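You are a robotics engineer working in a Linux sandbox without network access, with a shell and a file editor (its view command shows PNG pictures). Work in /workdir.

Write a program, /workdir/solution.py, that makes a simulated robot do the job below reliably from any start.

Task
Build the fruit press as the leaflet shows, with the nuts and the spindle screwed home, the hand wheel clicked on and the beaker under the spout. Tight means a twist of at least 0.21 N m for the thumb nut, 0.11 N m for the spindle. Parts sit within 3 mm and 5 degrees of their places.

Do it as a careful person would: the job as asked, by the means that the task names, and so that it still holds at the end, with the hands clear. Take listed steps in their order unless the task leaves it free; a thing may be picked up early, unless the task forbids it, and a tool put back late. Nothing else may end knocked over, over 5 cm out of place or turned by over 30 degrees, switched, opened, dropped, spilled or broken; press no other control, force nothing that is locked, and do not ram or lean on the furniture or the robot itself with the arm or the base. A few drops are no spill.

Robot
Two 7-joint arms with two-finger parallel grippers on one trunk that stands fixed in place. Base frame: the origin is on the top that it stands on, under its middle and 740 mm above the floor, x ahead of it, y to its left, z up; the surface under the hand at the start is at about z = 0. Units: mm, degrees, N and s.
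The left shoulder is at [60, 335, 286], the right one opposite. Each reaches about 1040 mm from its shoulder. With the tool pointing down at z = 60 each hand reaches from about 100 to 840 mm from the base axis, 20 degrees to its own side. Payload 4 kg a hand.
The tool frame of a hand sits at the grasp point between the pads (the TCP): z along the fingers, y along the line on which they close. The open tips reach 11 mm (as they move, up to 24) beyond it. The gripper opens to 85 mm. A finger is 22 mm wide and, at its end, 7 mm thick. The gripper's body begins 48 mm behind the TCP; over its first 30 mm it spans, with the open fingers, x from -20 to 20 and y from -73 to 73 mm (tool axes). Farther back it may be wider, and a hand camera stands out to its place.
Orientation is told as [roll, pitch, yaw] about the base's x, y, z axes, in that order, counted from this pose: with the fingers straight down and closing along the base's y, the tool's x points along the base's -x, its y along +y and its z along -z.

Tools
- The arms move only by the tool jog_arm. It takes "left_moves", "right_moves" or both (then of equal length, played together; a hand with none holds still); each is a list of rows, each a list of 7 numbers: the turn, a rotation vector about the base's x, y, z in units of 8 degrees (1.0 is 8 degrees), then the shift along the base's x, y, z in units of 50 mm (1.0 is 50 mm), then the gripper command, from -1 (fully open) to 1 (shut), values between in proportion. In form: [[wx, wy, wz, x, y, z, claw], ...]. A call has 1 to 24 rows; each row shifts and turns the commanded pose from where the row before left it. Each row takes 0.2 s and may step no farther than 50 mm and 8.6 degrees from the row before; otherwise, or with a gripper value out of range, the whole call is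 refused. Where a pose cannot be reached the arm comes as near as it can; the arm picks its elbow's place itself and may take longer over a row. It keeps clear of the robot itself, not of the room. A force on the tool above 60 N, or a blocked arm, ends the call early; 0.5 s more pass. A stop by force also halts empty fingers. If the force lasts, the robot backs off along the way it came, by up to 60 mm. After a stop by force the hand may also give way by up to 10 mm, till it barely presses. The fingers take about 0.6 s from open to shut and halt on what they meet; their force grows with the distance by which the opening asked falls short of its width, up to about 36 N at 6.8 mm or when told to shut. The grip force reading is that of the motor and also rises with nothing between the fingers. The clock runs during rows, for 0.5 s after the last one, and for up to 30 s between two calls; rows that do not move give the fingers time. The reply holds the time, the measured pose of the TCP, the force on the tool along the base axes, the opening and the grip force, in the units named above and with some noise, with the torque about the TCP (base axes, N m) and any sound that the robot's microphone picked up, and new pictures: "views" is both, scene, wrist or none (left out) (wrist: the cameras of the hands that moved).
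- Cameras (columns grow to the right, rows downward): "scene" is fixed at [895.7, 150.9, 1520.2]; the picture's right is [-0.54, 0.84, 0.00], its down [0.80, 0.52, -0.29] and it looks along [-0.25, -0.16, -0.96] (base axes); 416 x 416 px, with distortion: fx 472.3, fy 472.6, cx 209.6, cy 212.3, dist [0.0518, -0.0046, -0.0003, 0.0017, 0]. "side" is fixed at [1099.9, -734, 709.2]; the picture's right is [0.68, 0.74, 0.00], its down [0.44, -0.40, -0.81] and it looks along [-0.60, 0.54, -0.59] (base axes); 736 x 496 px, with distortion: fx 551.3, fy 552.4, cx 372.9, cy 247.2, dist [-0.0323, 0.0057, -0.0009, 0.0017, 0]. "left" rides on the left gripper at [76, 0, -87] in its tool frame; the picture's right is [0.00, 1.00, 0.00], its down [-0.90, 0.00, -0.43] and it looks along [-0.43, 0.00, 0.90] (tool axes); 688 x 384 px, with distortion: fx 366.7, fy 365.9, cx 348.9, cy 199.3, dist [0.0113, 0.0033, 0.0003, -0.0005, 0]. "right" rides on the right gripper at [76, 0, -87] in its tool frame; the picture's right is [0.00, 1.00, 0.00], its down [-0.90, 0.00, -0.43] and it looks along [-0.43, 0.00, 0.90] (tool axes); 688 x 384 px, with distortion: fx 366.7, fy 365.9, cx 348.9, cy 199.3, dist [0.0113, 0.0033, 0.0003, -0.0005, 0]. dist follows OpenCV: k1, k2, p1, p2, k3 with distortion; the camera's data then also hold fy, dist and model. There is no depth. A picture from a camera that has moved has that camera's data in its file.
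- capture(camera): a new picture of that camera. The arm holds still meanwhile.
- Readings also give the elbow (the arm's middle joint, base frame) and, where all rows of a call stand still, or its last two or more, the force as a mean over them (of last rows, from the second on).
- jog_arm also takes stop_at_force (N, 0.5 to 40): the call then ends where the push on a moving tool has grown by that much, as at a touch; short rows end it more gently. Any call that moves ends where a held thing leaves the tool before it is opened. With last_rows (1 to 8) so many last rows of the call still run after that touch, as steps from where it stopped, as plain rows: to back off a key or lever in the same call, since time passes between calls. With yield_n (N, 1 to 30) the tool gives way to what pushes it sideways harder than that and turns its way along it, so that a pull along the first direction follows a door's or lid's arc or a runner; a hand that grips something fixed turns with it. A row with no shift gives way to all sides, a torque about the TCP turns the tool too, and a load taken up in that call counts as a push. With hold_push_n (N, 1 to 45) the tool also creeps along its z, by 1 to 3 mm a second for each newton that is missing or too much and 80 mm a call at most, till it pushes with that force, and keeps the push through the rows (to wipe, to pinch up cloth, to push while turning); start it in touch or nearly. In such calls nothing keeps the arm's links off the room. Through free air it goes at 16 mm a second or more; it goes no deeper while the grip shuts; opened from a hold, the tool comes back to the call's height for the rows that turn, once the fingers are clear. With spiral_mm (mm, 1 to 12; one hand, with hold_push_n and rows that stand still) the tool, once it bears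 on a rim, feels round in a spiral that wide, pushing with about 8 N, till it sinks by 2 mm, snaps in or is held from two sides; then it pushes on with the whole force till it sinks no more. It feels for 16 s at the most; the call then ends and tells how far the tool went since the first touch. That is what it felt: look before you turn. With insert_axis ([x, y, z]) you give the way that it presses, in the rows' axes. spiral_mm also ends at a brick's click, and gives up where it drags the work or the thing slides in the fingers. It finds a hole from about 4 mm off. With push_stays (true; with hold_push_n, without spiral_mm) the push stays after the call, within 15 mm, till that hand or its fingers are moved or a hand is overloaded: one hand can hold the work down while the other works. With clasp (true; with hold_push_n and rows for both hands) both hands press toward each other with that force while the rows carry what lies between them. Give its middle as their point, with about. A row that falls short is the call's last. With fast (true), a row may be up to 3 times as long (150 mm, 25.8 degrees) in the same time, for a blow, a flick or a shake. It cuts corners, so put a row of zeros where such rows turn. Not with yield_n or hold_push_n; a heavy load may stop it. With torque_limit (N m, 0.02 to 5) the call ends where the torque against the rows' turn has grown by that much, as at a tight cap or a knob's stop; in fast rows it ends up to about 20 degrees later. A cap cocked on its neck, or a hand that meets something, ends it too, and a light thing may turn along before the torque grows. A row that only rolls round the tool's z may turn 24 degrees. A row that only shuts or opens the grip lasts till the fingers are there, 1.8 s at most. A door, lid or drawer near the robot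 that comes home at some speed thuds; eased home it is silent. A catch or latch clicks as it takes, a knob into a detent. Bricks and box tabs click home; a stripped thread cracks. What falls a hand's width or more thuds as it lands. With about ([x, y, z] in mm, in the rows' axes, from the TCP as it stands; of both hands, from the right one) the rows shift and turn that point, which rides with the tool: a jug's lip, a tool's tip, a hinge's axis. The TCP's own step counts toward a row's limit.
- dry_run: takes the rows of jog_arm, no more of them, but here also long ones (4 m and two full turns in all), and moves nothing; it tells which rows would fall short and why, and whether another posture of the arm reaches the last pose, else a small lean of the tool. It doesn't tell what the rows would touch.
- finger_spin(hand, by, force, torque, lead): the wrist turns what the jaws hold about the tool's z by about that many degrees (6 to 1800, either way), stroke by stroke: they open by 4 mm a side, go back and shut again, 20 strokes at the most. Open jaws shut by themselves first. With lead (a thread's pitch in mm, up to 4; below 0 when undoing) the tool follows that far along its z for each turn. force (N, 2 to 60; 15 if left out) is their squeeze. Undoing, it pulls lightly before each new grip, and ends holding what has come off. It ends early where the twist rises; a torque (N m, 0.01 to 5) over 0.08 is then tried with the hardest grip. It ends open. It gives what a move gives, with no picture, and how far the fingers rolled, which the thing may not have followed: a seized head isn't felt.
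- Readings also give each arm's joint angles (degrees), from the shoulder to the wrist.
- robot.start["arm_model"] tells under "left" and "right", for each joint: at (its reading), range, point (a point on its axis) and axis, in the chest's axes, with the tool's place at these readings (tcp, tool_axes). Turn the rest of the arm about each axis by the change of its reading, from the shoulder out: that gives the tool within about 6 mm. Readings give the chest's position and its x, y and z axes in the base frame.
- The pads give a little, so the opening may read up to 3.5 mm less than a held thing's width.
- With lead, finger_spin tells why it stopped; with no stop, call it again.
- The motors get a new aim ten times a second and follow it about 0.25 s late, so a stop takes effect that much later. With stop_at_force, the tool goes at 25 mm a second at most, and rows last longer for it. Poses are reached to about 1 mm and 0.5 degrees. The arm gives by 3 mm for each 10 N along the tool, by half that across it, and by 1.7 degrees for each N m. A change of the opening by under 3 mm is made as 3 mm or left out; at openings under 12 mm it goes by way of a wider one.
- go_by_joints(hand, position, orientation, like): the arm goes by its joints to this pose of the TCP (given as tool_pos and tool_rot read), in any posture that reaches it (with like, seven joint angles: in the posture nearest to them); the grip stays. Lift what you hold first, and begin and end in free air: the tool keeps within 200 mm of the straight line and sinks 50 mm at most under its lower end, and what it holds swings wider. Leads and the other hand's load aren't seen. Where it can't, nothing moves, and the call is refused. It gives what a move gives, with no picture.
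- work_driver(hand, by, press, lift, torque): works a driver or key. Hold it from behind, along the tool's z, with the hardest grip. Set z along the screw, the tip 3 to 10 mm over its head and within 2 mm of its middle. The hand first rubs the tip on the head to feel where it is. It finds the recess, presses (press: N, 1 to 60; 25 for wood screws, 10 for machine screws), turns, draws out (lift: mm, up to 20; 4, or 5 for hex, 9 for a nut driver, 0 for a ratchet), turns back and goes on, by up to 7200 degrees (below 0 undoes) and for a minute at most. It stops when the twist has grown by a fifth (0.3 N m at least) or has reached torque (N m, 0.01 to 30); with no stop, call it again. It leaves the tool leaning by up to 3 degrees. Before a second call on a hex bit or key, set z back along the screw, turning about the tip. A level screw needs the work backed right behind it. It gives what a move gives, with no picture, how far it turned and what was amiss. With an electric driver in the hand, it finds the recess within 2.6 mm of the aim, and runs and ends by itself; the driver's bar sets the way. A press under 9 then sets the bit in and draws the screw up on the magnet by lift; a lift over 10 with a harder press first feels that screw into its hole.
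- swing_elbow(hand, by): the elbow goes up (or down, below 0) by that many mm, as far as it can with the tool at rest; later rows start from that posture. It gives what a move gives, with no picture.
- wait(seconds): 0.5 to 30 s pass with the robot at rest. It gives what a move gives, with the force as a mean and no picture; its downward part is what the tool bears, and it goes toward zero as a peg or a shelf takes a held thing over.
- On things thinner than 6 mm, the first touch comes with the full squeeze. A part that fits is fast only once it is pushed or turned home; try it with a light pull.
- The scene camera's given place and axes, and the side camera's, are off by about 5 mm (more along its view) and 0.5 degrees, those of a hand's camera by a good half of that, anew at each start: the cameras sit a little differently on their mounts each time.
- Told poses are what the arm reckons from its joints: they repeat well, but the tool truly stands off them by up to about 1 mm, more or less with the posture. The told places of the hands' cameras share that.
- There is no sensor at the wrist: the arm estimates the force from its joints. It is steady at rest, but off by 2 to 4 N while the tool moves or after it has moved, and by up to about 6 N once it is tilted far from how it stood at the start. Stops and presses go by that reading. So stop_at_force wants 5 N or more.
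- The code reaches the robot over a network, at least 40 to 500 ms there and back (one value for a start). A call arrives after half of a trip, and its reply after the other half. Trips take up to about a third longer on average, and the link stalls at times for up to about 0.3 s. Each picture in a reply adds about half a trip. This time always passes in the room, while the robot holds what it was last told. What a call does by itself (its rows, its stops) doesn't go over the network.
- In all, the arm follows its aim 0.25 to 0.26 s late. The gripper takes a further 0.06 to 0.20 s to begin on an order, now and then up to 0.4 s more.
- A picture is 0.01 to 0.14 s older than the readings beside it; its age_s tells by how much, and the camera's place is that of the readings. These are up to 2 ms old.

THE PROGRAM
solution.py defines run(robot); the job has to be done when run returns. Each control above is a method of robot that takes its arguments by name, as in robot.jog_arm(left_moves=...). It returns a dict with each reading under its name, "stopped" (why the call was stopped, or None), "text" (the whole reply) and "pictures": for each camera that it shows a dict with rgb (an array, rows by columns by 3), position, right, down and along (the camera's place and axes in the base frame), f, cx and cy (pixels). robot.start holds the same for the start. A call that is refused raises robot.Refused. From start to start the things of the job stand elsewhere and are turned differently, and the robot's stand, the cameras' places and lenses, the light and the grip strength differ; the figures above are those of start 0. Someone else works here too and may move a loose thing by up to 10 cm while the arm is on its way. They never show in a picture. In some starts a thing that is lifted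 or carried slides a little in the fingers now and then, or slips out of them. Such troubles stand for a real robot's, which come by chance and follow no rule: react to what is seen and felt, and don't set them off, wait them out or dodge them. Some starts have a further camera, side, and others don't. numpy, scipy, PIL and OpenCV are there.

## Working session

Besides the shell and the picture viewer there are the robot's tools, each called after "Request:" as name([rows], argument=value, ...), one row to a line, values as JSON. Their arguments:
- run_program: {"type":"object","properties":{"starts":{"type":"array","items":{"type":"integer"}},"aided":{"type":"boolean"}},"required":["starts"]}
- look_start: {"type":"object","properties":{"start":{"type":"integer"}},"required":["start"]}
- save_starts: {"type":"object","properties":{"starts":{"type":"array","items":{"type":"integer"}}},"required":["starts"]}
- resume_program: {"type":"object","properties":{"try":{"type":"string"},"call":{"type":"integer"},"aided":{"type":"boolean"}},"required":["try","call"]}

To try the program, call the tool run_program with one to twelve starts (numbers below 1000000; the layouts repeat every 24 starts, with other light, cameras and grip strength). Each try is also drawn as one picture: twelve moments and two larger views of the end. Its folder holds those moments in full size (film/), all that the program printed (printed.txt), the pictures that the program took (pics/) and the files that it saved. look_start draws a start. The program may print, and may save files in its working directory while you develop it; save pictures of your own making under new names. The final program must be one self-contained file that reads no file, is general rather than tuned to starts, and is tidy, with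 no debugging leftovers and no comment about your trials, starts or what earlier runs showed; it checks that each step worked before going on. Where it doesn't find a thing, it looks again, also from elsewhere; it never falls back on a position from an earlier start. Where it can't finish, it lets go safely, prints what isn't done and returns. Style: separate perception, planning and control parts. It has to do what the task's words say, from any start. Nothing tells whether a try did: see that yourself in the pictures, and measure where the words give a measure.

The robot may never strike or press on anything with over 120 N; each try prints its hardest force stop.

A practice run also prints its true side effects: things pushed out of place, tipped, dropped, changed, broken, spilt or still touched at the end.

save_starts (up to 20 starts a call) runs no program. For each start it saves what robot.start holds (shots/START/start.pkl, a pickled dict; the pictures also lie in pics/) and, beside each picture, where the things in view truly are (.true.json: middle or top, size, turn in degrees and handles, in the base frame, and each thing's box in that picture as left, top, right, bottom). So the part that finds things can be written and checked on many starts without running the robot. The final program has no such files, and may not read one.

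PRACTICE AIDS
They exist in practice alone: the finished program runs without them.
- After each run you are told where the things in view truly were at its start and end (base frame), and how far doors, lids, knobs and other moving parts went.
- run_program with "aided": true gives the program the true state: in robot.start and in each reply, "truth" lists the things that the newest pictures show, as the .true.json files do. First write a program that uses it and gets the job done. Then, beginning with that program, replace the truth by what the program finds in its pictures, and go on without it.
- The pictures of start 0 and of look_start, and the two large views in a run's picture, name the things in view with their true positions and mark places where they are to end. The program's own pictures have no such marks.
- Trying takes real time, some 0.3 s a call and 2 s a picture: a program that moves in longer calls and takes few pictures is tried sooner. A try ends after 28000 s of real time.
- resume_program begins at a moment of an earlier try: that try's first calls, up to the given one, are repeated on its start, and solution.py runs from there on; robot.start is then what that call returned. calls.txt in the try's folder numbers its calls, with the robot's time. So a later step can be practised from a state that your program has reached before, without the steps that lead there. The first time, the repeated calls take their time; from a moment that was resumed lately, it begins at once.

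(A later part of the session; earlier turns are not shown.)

View /workdir/tmp/sides.png

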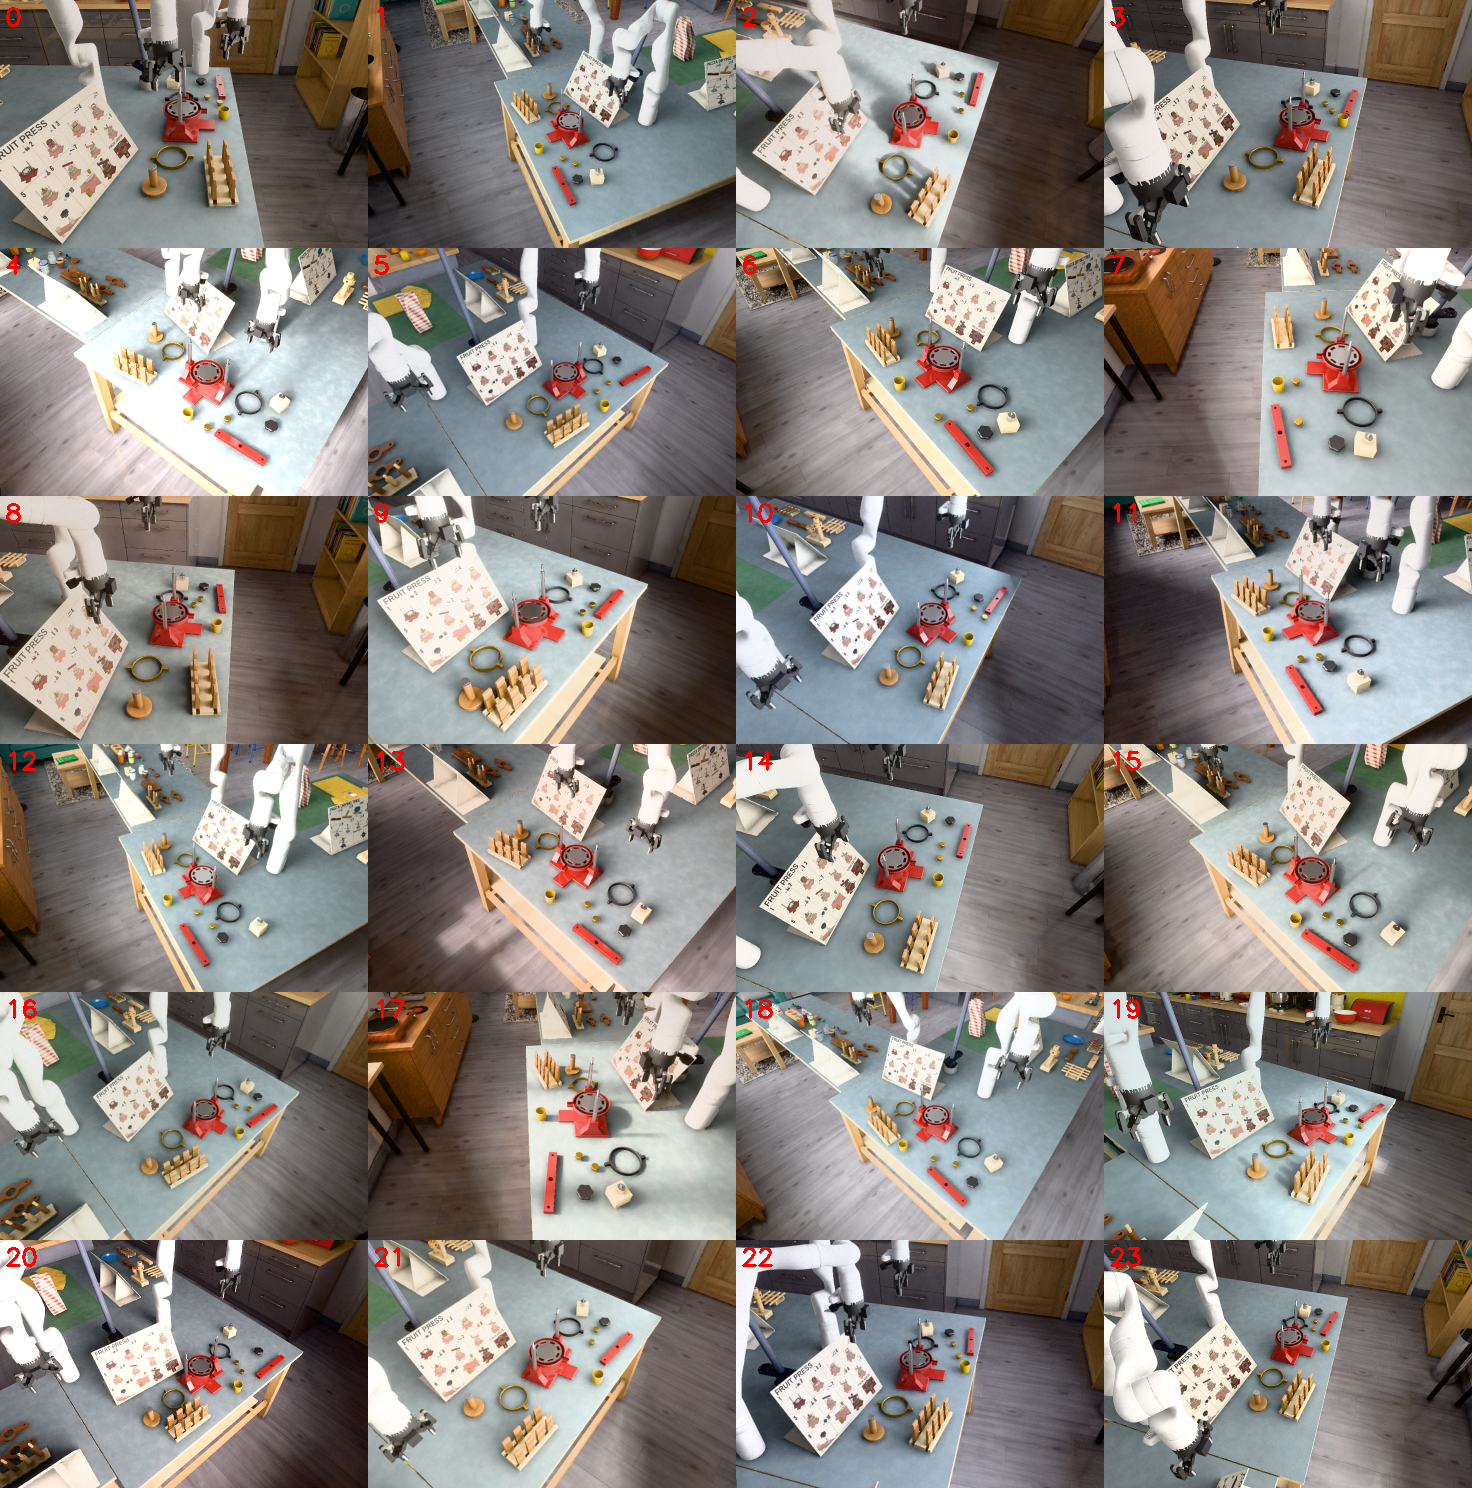

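```bash
cd /workdir; mkdir -p dev; cat > dev/base.py <<'E'
import numpy as np, cv2
from scipy.spatial.transform import Rotation as Rot
R_DOWN=np.diag([-1.,1.,-1.])
def rpy_to_R(rpy): return Rot.from_euler('xyz',rpy,degrees=True).as_matrix()@R_DOWN
def R_to_rpy(R): return Rot.from_matrix(R@R_DOWN).as_euler('xyz',degrees=True)
def Rz(a): return Rot.from_euler('z',a,degrees=True).as_matrix()
class Cam:
    def __init__(s,p):
        s.rgb=p.get('rgb'); s.pos=np.array(p['position'],float)
        R=np.array([p['right'],p['down'],p['along']],float)
        u,_,vt=np.linalg.svd(R); s.R=u@vt
        s.K=np.array([[p['f'],0,p['cx']],[0,p.get('fy',p['f']),p['cy']],[0,0,1.]])
        s.dist=np.array(p.get('dist',[0]*5),float)
    def project(s,P):
        P=np.asarray(P,float); q=(P-s.pos)@s.R.T
        x=q[...,0]/q[...,2]; y=q[...,1]/q[...,2]; r2=x*x+y*y
        k1,k2,p1,p2,k3=s.dist
        g=1+k1*r2+k2*r2*r2+k3*r2**3
        xd=x*g+2*p1*x*y+p2*(r2+2*x*x); yd=y*g+p1*(r2+2*y*y)+2*p2*x*y
        return np.stack([s.K[0,0]*xd+s.K[0,2],s.K[1,1]*yd+s.K[1,2]],-1)
    def rays(s,uv):
        uv=np.asarray(uv,float); sh=uv.shape[:-1]
        n=cv2.undistortPoints(uv.reshape(-1,1,2),s.K,s.dist).reshape(-1,2)
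        d=np.c_[n,np.ones(len(n))]@s.R
        return d.reshape(*sh,3)
    def on_plane(s,uv,z):
        d=s.rays(uv); t=(z-s.pos[2])/d[...,2]
        return s.pos+d*t[...,None]
E
cat > tools_c.py <<'E'
import pickle,sys; sys.path.insert(0,'dev')
from base import *
from PIL import Image
st=pickle.load(open('shots/21/start.pkl','rb'))
c=Cam(st['pictures']['scene']); d=Cam(st['pictures']['side'])
Image.fromarray(np.hstack([cv2.resize(c.rgb,(832,832),interpolation=cv2.INTER_CUBIC),np.vstack([d.rgb,np.zeros((336,736,3),np.uint8)])])).save('tmp/a.png')
E
python3 tools_c.py
```

```text
(no output)
```

View /workdir/tmp/a.png

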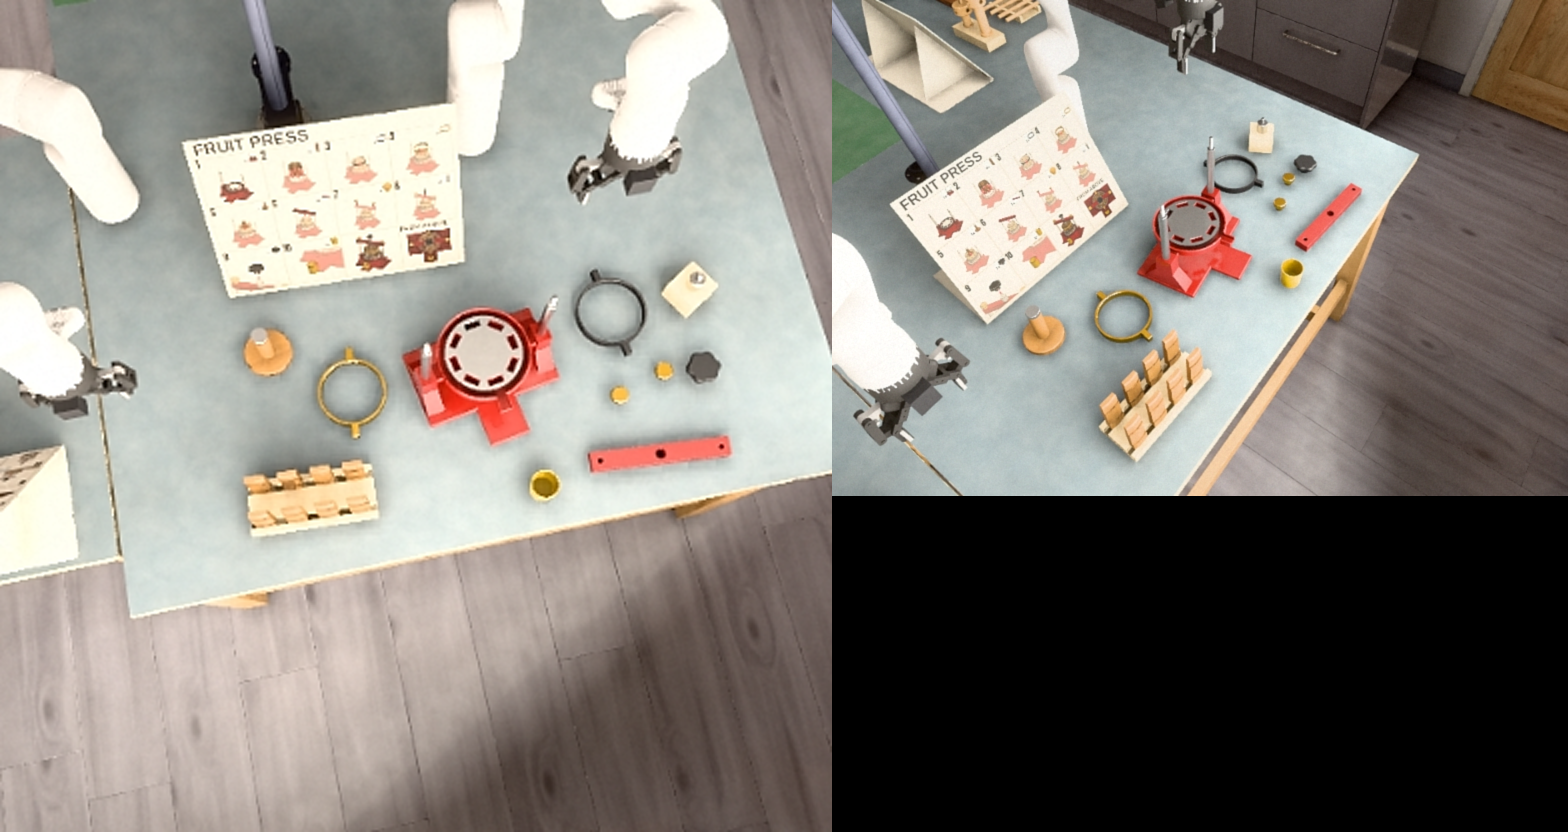

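```bash
cd /workdir; cat >> dev/base.py <<'E'
def tri(cams,uvs):
    A=np.zeros((3,3));b=np.zeros(3)
    for c,uv in zip(cams,uvs):
        d=c.rays(np.array(uv,float)); d/=np.linalg.norm(d); M=np.eye(3)-np.outer(d,d); A+=M;b+=M@c.pos
    return np.linalg.solve(A,b)
E
cat > tools_c.py <<'E'
import pickle,sys; sys.path.insert(0,'dev')
from base import *
st=pickle.load(open('shots/21/start.pkl','rb'))
c=Cam(st['pictures']['scene']); d=Cam(st['pictures']['side'])
for n,a,b in [('tl',(183,141),(889,205)),('tr',(451,104),(1067,92)),('bl',(230,297),(988,322)),('br',(465,262),(1128,206)),('spindle',(698,277),(1262,120)),('wheel',(703,367),(1305,162)),('rodL',(553,298),(1212,138)),('rodR',(427,347),(1163,209))]:
    print(n,tri([c,d],[np.array(a)/2-.25,np.array(b)-[832,0]]).round())
E
python3 tools_c.py
```

```text
tl [ 139. -151.  261.]
tr [164. 264. 263.]
bl [ 299. -155.   19.]
br [304. 265. -10.]
spindle [444. 632.  77.]
wheel [585. 620.  21.]
rodL [488. 349. 242.]
rodR [522. 151. 231.]
```

```bash
cd /workdir; cat >> dev/base.py <<'E'
class Arm:
    def __init__(s,robot,hand):
        s.r=robot; s.h=hand; s.last=robot.start; s.claw=-1.
    @property
    def pos(s): return np.array(s.last[s.h+'_tool_pos'],float)
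    @property
    def R(s): return rpy_to_R(s.last[s.h+'_tool_rot'])
    def jog(s,rows,**kw):
        for i in range(0,len(rows),24):
            s.last=s.r.jog_arm(**{s.h+'_moves':[list(map(float,r)) for r in rows[i:i+24]]},**kw)
            if s.last['stopped']: print('STOP',s.last['stopped']); break
        return s.last
    def rows_to(s,p,R=None,step=40,turn=8):
        d=np.array(p,float)-s.pos
        w=np.zeros(3) if R is None else Rot.from_matrix(R@s.R.T).as_rotvec(degrees=True)
        n=int(max(1,np.ceil(np.linalg.norm(d)/step),np.ceil(np.linalg.norm(w)/turn)))
        return [list(w/n/8)+list(d/n/50)+[s.claw]]*n
    def go(s,p,R=None,step=40,turn=8,**kw):
        s.jog(s.rows_to(p,R,step,turn),**kw)
        e=s.pos-np.array(p); ea=0 if R is None else np.linalg.norm(Rot.from_matrix(R@s.R.T).as_rotvec(degrees=True))
        print(s.h,'go',np.round(p,1),'err',e.round(1),round(ea,2),'j',s.last[s.h+'_joint angles'],'F',s.last[s.h+'_contact_force'],'t',s.last['time_s'])
        return s.last
    def grip(s,claw):
        s.claw=claw; s.jog([[0]*6+[claw]]); print('grip',claw,s.last[s.h+'_grip_width'],s.last[s.h+'_grasp_force'])
    def snap(s):
        r=s.r.capture(camera=s.h); return Cam(r['pictures'][s.h])
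CAM_T=np.array([76,0,-87.]); CAM_A=np.array([-.43,0,.9])/np.hypot(.43,.9)
def view_pose(target,dist,yaw,pitch=0):
    """TCP pose whose camera looks at target from dist; pitch>0 tilts the view further from the vertical"""
    R=Rz(yaw)@rpy_to_R([0,-pitch,0])
    cam=np.array(target,float)-dist*(R@CAM_A)
    return cam-R@CAM_T,R
E
cat > dev/ex1.py <<'E'
def run(robot):
    L=Arm(robot,'left');Rr=Arm(robot,'right')
    Rr.go([450,-250,380],rpy_to_R([0,0,-90]))
    print(Rr.last['text'])
    Rr.go([400,-150,380],rpy_to_R([0,0,-179]))
    for y,(x,z),d in [(50,(225,130),330),(-90,(190,190),190),(0,(190,190),190),(100,(190,190),190),(200,(190,190),190),(200,(250,85),250),(100,(250,85),230),(0,(250,85),200),(-90,(250,85),200)]:
        p,R=view_pose([x,y,z],d,-179,20 if z>100 else 12)
        Rr.go(p,R); Rr.snap()
    Rr.go([400,-100,380],rpy_to_R([0,0,-90]))
    Rr.go([450,-100,380],rpy_to_R([0,0,0]))
    for t,d,pi in [([670,-70,60],260,-25),([670,-70,60],220,15),([504,26,8],220,0),([404,-104,50],220,0)]:
        p,R=view_pose(t,d,0,pi); Rr.go(p,R); Rr.snap()
    Rr.go([450,-300,380],rpy_to_R([0,0,0]))
    L.go([374,454,400])
    for t,d,pi in [([505,252,80],370,-25),([505,252,80],370,0)]:
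        p,R=view_pose(t,d,10,pi); L.go(p,R); L.snap()
    L.go([450,550,400],rpy_to_R([0,0,0]))
    for t,d,pi in [([444,632,60],200,0),([444,632,60],200,30),([585,620,15],180,0),([585,600,15],200,35),([600,500,12],180,0),([716,513,10],240,0)]:
        p,R=view_pose(t,d,0,pi); L.go(p,R); L.snap()
E
cat dev/base.py dev/ex1.py > solution.py
```

```text
(no output)
```

Request:
run_program(starts=[21], aided=true)

```text
start 21: the program ran to its end; ended at 63 s after 49 calls; force stops 0; side effects: none; picture: runs/003_start21/film.png
truly, at the start (base frame, mm): fruit press base middle [532.0, 257.0, 123.0], turned 100.0 degrees; stave middle [697.0, -153.0, 57.0], turned -93.0 degrees; stave middle [700.0, -102.0, 57.0], turned -93.0 degrees; stave middle [703.0, -50.0, 57.0], turned -93.0 degrees; stave middle [705.0, 2.0, 57.0], turned -93.0 degrees; stave middle [641.0, -151.0, 57.0], turned -93.0 degrees; stave middle [644.0, -99.0, 57.0], turned -93.0 degrees; stave middle [647.0, -47.0, 57.0], turned -93.0 degrees; stave middle [649.0, 5.0, 57.0], turned -93.0 degrees; black hoop middle [453.0, 497.0, 8.0], turned 98.0 degrees; brass hoop middle [504.0, 26.0, 8.0], turned 84.0 degrees; plunger middle [404.0, -104.0, 51.0], turned 98.0 degrees; cross beam middle [716.0, 513.0, 10.0], turned 85.0 degrees; juice beaker middle [731.0, 307.0, 24.0], turned 91.0 degrees; thumb nut middle [603.0, 472.0, 12.0], turned 95.0 degrees; thumb nut middle [577.0, 556.0, 12.0], turned 87.0 degrees
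truly, at the end (base frame, mm): fruit press base middle [532.0, 257.0, 123.0], turned 100.0 degrees; stave middle [697.0, -153.0, 57.0], turned -93.0 degrees; stave middle [700.0, -102.0, 57.0], turned -93.0 degrees; stave middle [703.0, -50.0, 57.0], turned -93.0 degrees; stave middle [705.0, 2.0, 57.0], turned -93.0 degrees; stave middle [641.0, -151.0, 57.0], turned -93.0 degrees; stave middle [644.0, -99.0, 57.0], turned -93.0 degrees; stave middle [647.0, -47.0, 57.0], turned -93.0 degrees; stave middle [649.0, 5.0, 57.0], turned -93.0 degrees; black hoop middle [453.0, 497.0, 8.0], turned 98.0 degrees; brass hoop middle [504.0, 26.0, 8.0], turned 84.0 degrees; plunger middle [404.0, -104.0, 51.0], turned 98.0 degrees; cross beam middle [716.0, 513.0, 10.0], turned 85.0 degrees; juice beaker middle [731.0, 307.0, 24.0], turned 91.0 degrees; thumb nut middle [603.0, 472.0, 12.0], turned 95.0 degrees; thumb nut middle [577.0, 556.0, 12.0], turned 87.0 degrees
13 j [38.9, 38.1, -28.4, 78.9, 6.8, 72.3, -64.1] F [-1.2, 2.1, 0.1] t 20.0
right go [279.4   0.5 174.3] err [ 0.1 -0.4 -0.4] 0.32 j [28.0, 29.4, -30.8, 100.2, 5.2, 60.8, -58.1] F [-1.3, 1.4, 0.6] t 21.4
right go [279.4 -89.5 174.3] err [-0.1  0.2  0.3] 0.3 j [17.1, 22.2, -30.7, 111.2, 3.3, 58.2, -47.7] F [-1.4, 0.9, 0.1] t 22.9
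right go [ 400 -100  380] err [ 1.3 -0.4 -0.5] 0.25 j [-0.5, 19.3, -50.3, 76.8, 14.9, 90.3, 41.8] F [-1.1, 0.9, -0.5] t 26.1
right go [ 450 -100  380] err [ 0.  -0.3 -0.7] 0.24 j [-6.0, 33.4, -71.0, 68.2, 31.6, 98.3, 123.5] F [-1.4, -0.9, 0.4] t 29.1
right go [699.7 -70.  209. ] err [-99.  -11.4  68.1] 10.21 j [19.5, 60.6, -19.4, 15.4, 10.7, 118.2, 152.4] F [-2.0, 0.1, -0.1] t 32.6
right go [622.9 -70.  162.8] err [-0.4 -0.6 -0.3] 0.22 j [11.9, 43.8, -30.4, 77.0, 35.4, 55.1, 129.1] F [-1.7, -0.7, -0.9] t 35.4
right go [485.2  26.  119.5] err [-0.6 -0.6  0.8] 0.28 j [22.1, 47.7, -33.9, 77.9, 28.0, 62.7, 119.9] F [-1.2, 0.1, 0.2] t 38.0
right go [ 385.2 -104.   161.5] err [ 0.3  0.5 -1.3] 0.32 j [5.4, 28.0, -40.7, 107.8, 22.5, 52.2, 123.4] F [-2.1, 1.2, -0.5] t 40.6
right go [ 450 -300  380] err [ 0.2 -0.3  0.5] 0.28 j [-28.7, 14.8, -43.8, 80.1, 10.0, 89.0, 165.9] F [-1.0, 1.6, -1.0] t 43.2
left go [374 454 400] err [ 0.  -0.5  0.4] 0 j [2.9, 2.6, 26.2, 87.0, -1.1, 90.6, -156.6] F [-0.2, -0.2, 0.6] t 44.2
left go [533.2 257.  339. ] err [-20.7  25.2   6.1] 3.23 j [20.9, 40.4, 44.4, 52.3, -25.8, 117.7, -175.5] F [-1.5, 0.4, 1.5] t 46.4
left go [422.8 237.5 326.9] err [-0.5 -0.1 -0.1] 0.58 j [75.2, 23.5, 87.4, 94.9, -23.6, 84.0, -175.3] F [0.1, -0.7, 0.1] t 48.2
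left go [450 550 400] err [-0.1  0.  -1. ] 0.78 j [9.3, 28.5, 70.8, 67.8, -27.0, 101.3, -126.7] F [-2.5, 1.2, 1.4] t 50.8
left go [433.8 632.  153.5] err [-0.2 -0.3  0.1] 0.49 j [-3.2, 42.7, 60.5, 94.9, -40.1, 66.2, -105.8] F [-0.5, -0.4, 1.7] t 53.0
left go [388.4 632.  135.8] err [ 1.1 -0.3  1.4] 0.26 j [-33.7, 27.4, 35.4, 123.0, -71.1, 45.1, -57.8] F [-0.8, -1.4, 0.3] t 54.8
left go [583.4 620.   90.4] err [-0.4  0.3 -1.4] 0.3 j [-2.8, 62.0, 61.4, 70.2, -53.0, 76.4, -119.1] F [-2.2, 0.0, 1.5] t 56.8
left go [523.  600.   85.7] err [ 0.1 -0.6  1. ] 0.14 j [-12.2, 44.4, 46.1, 118.0, -97.9, 52.4, -54.3] F [0.0, 1.1, 0.9] t 58.9
left go [598.4 500.   87.4] err [ 0.4  0.3 -0.2] 0.44 j [13.4, 60.8, 65.7, 79.9, -55.7, 74.1, -124.8] F [-1.2, 1.0, 0.9] t 61.0
left go [688.5 513.  139.6] err [-0.8  0.5 -0.8] 0.44 j [2.9, 64.9, 63.6, 48.4, -54.2, 89.4, -140.9] F [-2.4, 1.3, 1.3] t 62.6
```

```bash
cd /workdir; ls runs/003_start21 runs/003_start21/pics; head -50 runs/003_start21/printed.txt; head -5 runs/003_start21/calls.txt
cat > dev/mont.py <<'E'
import sys,cv2,numpy as np
out=sys.argv[1]; cols=int(sys.argv[2]); sc=float(sys.argv[3]); ims=[]
for f in sys.argv[4:]:
    im=cv2.imread(f)
    if sc!=1: im=cv2.resize(im,None,fx=sc,fy=sc,interpolation=cv2.INTER_CUBIC if sc>1 else cv2.INTER_AREA)
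    cv2.putText(im,f.split('/')[-1][:-4],(4,16),0,0.5,(255,0,255),1); ims.append(im)
h=max(i.shape[0] for i in ims); w=max(i.shape[1] for i in ims)
rows=-(-len(ims)//cols); M=np.zeros((rows*h,cols*w,3),np.uint8)
for k,i in enumerate(ims): M[k//cols*h:k//cols*h+i.shape[0],k%cols*w:k%cols*w+i.shape[1]]=i
cv2.imwrite(out,M)
E
```

```text
runs/003_start21:
calls.txt
film
film.png
pics
printed.txt
solution.py

runs/003_start21/pics:
000_left.json
000_left.png
000_right.json
000_right.png
000_scene.json
000_scene.png
000_side.json
000_side.png
005_right.json
005_right.png
008_right.json
008_right.png
010_right.json
010_right.png
012_right.json
012_right.png
015_right.json
015_right.png
017_right.json
017_right.png
019_right.json
019_right.png
022_right.json
022_right.png
024_right.json
024_right.png
029_right.json
029_right.png
032_right.json
032_right.png
034_right.json
034_right.png
037_right.json
037_right.png
042_left.json
042_left.png
044_left.json
044_left.png
048_left.json
048_left.png
050_left.json
050_left.png
052_left.json
052_left.png
055_left.json
055_left.png
057_left.json
057_left.png
059_left.json
059_left.png
right go [ 450 -250  380] err [-0.5 -0.2  0.6] 0.37 j [-14.8, 14.2, -35.2, 79.3, 8.3, 88.8, 69.9] F [-0.7, 0.6, -1.6] t 3.0
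time_s: 3.0
left_tool_pos: [374.3, 454.1, 329.4]
left_tool_rot: [0.0, 0.0, -0.1]
left_contact_force: [0.0, 0.0, -0.1]
left_wrist_torque: [0.01, 0.0, 0.02]
left_grip_width: 85.2
left_grasp_force: 0.0
left_joint angles: [2.7, 3.9, 26.5, 98.7, -1.7, 77.9, -155.8]
left_elbow: [91.0, 335.1, 705.0]
right_tool_pos: [449.5, -250.2, 380.6]
right_tool_rot: [0.2, -0.1, -90.3]
right_contact_force: [-0.7, 0.6, -1.6]
right_wrist_torque: [-0.12, -0.03, -0.1]
right_grip_width: 85.2
right_grasp_force: 0.0
right_joint angles: [-14.8, 14.2, -35.2, 79.3, 8.3, 88.8, 69.9]
right_elbow: [155.1, -361.9, 695.2]
right joints allow a turn about the tool's z of: [250.0, -150.0]
chest position: [-0.1, 0.0, 285.9]
chest axes: [[1.0, 0.0, 0.0], [0.0, 1.0, 0.0], [0.0, 0.0, 1.0]]
right go [ 400 -150  380] err [ 0.5 -0.3 -1.4] 0.22 j [7.4, 11.2, -25.6, 82.0, 4.9, 87.8, -31.7] F [-1.7, -0.2, -0.5] t 6.1
right go [359.3  52.3 305.4] err [-0.  -0.2  1. ] 0.28 j [29.7, 38.7, -29.3, 59.2, 1.4, 97.9, -54.1] F [-1.4, 0.9, -0.3] t 8.7
right go [224.4 -89.4 267.3] err [ 0.4  0.9 -0.9] 0.28 j [15.4, 14.1, -32.2, 104.5, -7.4, 77.6, -44.2] F [-1.2, 0.4, 0.5] t 11.2
right go [224.4   0.6 267.3] err [-0.4 -1.  -0. ] 0.32 j [26.4, 22.9, -34.7, 93.4, -4.2, 77.8, -57.8] F [-1.3, 1.1, 0.7] t 13.4
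right go [224.4 100.6 267.3] err [-0.7  0.8  0.1] 0.28 j [39.6, 33.8, -32.5, 76.2, -0.8, 82.3, -67.6] F [-1.3, 0.8, 0.6] t 14.8
right go [224.4 200.6 267.3] err [-0.  -0.9 -0.7] 0.4 j [50.8, 45.8, -29.7, 53.5, 1.3, 91.0, -72.7] F [-2.6, 0.8, 0.4] t 16.3
right go [309.9 201.  213.9] err [0.8 0.6 1.2] 0.13 j [48.9, 49.9, -27.0, 52.0, 9.2, 86.3, -67.8] F [-2.0, 0.1, -1.3] t 17.8
right go [297.7 100.8 198.1] err [-0.6  0.4 -0.4] 0.13 j [38.9, 38.1, -28.4, 78.9, 6.8, 72.3, -64.1] F [-1.2, 2.1, 0.1] t 20.0
right go [279.4   0.5 174.3] err [ 0.1 -0.4 -0.4] 0.32 j [28.0, 29.4, -30.8, 100.2, 5.2, 60.8, -58.1] F [-1.3, 1.4, 0.6] t 21.4
right go [279.4 -89.5 174.3] err [-0.1  0.2  0.3] 0.3 j [17.1, 22.2, -30.7, 111.2, 3.3, 58.2, -47.7] F [-1.4, 0.9, 0.1] t 22.9
right go [ 400 -100  380] err [ 1.3 -0.4 -0.5] 0.25 j [-0.5, 19.3, -50.3, 76.8, 14.9, 90.3, 41.8] F [-1.1, 0.9, -0.5] t 26.1
right go [ 450 -100  380] err [ 0.  -0.3 -0.7] 0.24 j [-6.0, 33.4, -71.0, 68.2, 31.6, 98.3, 123.5] F [-1.4, -0.9, 0.4] t 29.1
right go [699.7 -70.  209. ] err [-99.  -11.4  68.1] 10.21 j [19.5, 60.6, -19.4, 15.4, 10.7, 118.2, 152.4] F [-2.0, 0.1, -0.1] t 32.6
right go [622.9 -70.  162.8] err [-0.4 -0.6 -0.3] 0.22 j [11.9, 43.8, -30.4, 77.0, 35.4, 55.1, 129.1] F [-1.7, -0.7, -0.9] t 35.4
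right go [485.2  26.  119.5] err [-0.6 -0.6  0.8] 0.28 j [22.1, 47.7, -33.9, 77.9, 28.0, 62.7, 119.9] F [-1.2, 0.1, 0.2] t 38.0
right go [ 385.2 -104.   161.5] err [ 0.3  0.5 -1.3] 0.32 j [5.4, 28.0, -40.7, 107.8, 22.5, 52.2, 123.4] F [-2.1, 1.2, -0.5] t 40.6
right go [ 450 -300  380] err [ 0.2 -0.3  0.5] 0.28 j [-28.7, 14.8, -43.8, 80.1, 10.0, 89.0, 165.9] F [-1.0, 1.6, -1.0] t 43.2
left go [374 454 400] err [ 0.  -0.5  0.4] 0 j [2.9, 2.6, 26.2, 87.0, -1.1, 90.6, -156.6] F [-0.2, -0.2, 0.6] t 44.2
left go [533.2 257.  339. ] err [-20.7  25.2   6.1] 3.23 j [20.9, 40.4, 44.4, 52.3, -25.8, 117.7, -175.5] F [-1.5, 0.4, 1.5] t 46.4
left go [422.8 237.5 326.9] err [-0.5 -0.1 -0.1] 0.58 j [75.2, 23.5, 87.4, 94.9, -23.6, 84.0, -175.3] F [0.1, -0.7, 0.1] t 48.2
left go [450 550 400] err [-0.1  0.  -1. ] 0.78 j [9.3, 28.5, 70.8, 67.8, -27.0, 101.3, -126.7] F [-2.5, 1.2, 1.4] t 50.8
left go [433.8 632.  153.5] err [-0.2 -0.3  0.1] 0.49 j [-3.2, 42.7, 60.5, 94.9, -40.1, 66.2, -105.8] F [-0.5, -0.4, 1.7] t 53.0
left go [388.4 632.  135.8] err [ 1.1 -0.3  1.4] 0.26 j [-33.7, 27.4, 35.4, 123.0, -71.1, 45.1, -57.8] F [-0.8, -1.4, 0.3] t 54.8
left go [583.4 620.   90.4] err [-0.4  0.3 -1.4] 0.3 j [-2.8, 62.0, 61.4, 70.2, -53.0, 76.4, -119.1] F [-2.2, 0.0, 1.5] t 56.8
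left go [523.  600.   85.7] err [ 0.1 -0.6  1. ] 0.14 j [-12.2, 44.4, 46.1, 118.0, -97.9, 52.4, -54.3] F [0.0, 1.1, 0.9] t 58.9
left go [598.4 500.   87.4] err [ 0.4  0.3 -0.2] 0.44 j [13.4, 60.8, 65.7, 79.9, -55.7, 74.1, -124.8] F [-1.2, 1.0, 0.9] t 61.0
left go [688.5 513.  139.6] err [-0.8  0.5 -0.8] 0.44 j [2.9, 64.9, 63.6, 48.4, -54.2, 89.4, -140.9] F [-2.4, 1.3, 1.3] t 62.6
1 3.0 s jog_arm
2 6.1 s jog_arm
3 8.7 s jog_arm
4 8.8 s capture
5 11.2 s jog_arm
```

```bash
cd /workdir; cat > tools_d.py <<'E'
import sys,json; sys.path.insert(0,'dev')
from base import *
def load(f):
    p=json.load(open(f+'.json')); p['rgb']=cv2.imread(f+'.png'); return Cam(p)
P='runs/003_start21/pics/'
ims=[np.rot90(load(P+f'{n:03d}_right').rgb,2) for n in (5,8,10,12,15,17,19,22,24)]
cv2.imwrite('tmp/a.png',np.vstack([np.hstack(ims[i:i+2]) for i in (1,3)]))
cv2.imwrite('tmp/b.png',np.vstack([np.hstack(ims[i:i+2]) for i in (5,7)]))
E
python3 tools_d.py
```

```text
(no output)
```

View /workdir/tmp/a.png

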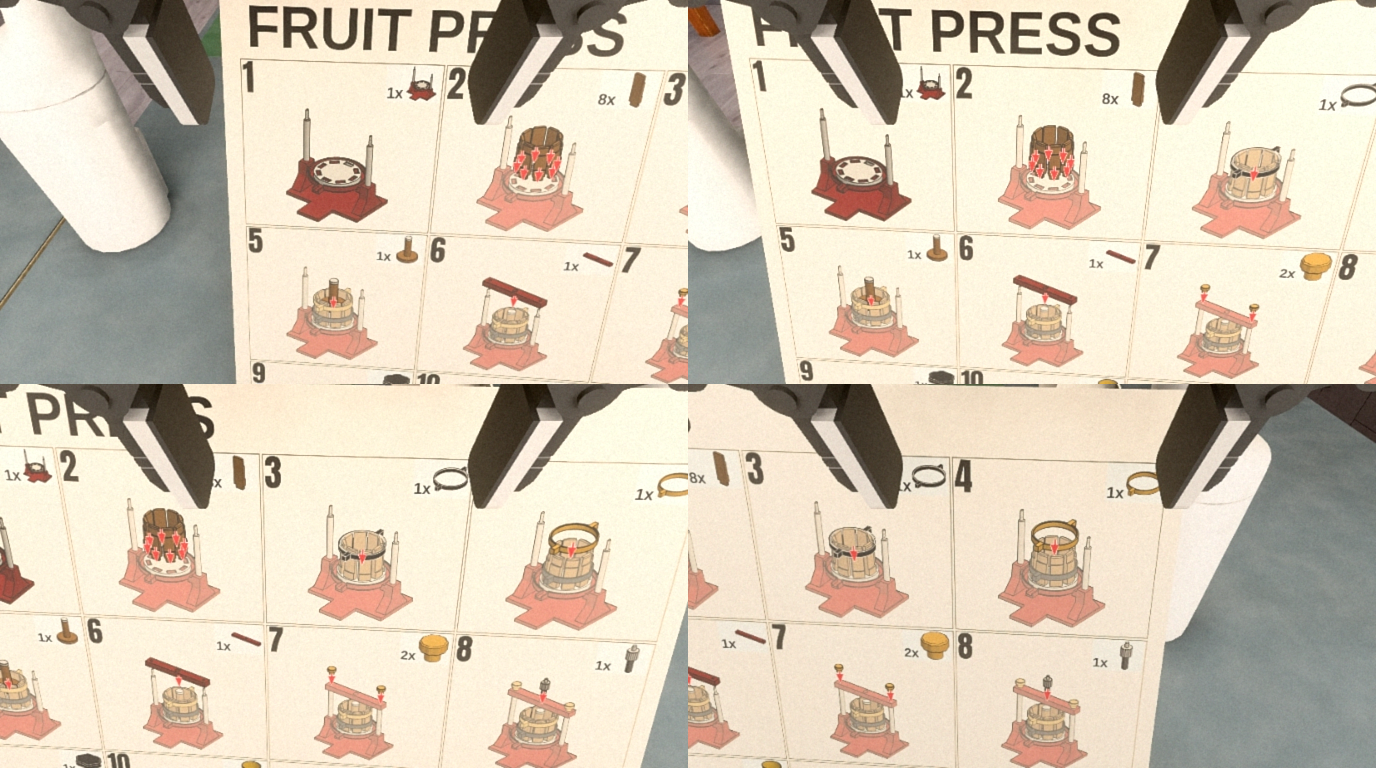

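View /workdir/tmp/b.png

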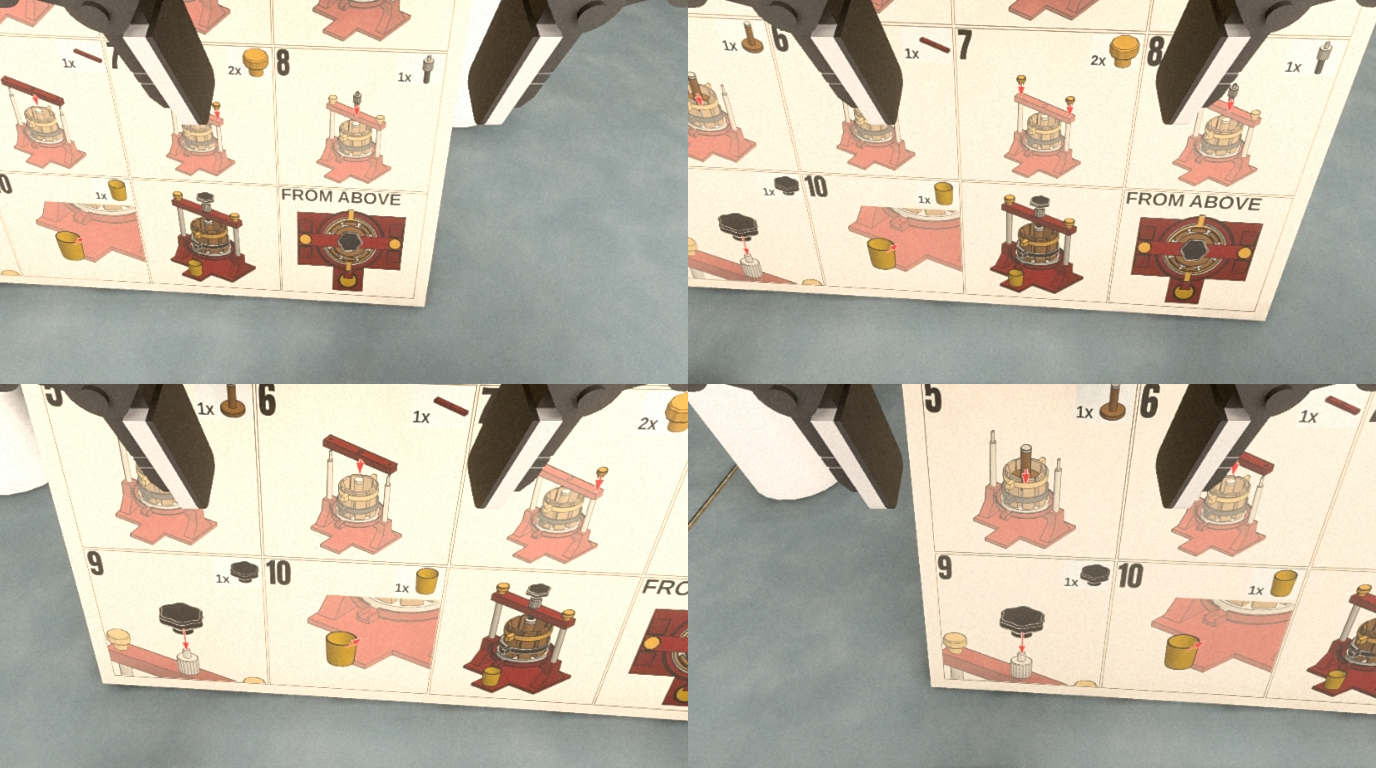

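```bash
cd /workdir; P=runs/003_start21/pics; python3 dev/mont.py tmp/a.png 2 1.2 $P/029_right.png $P/032_right.png $P/034_right.png $P/037_right.png $P/042_left.png $P/044_left.png;  python3 dev/mont.py tmp/b.png 2 1.2 $P/048_left.png $P/050_left.png $P/052_left.png $P/055_left.png $P/057_left.png $P/059_left.png
```

```text
(no output)
```

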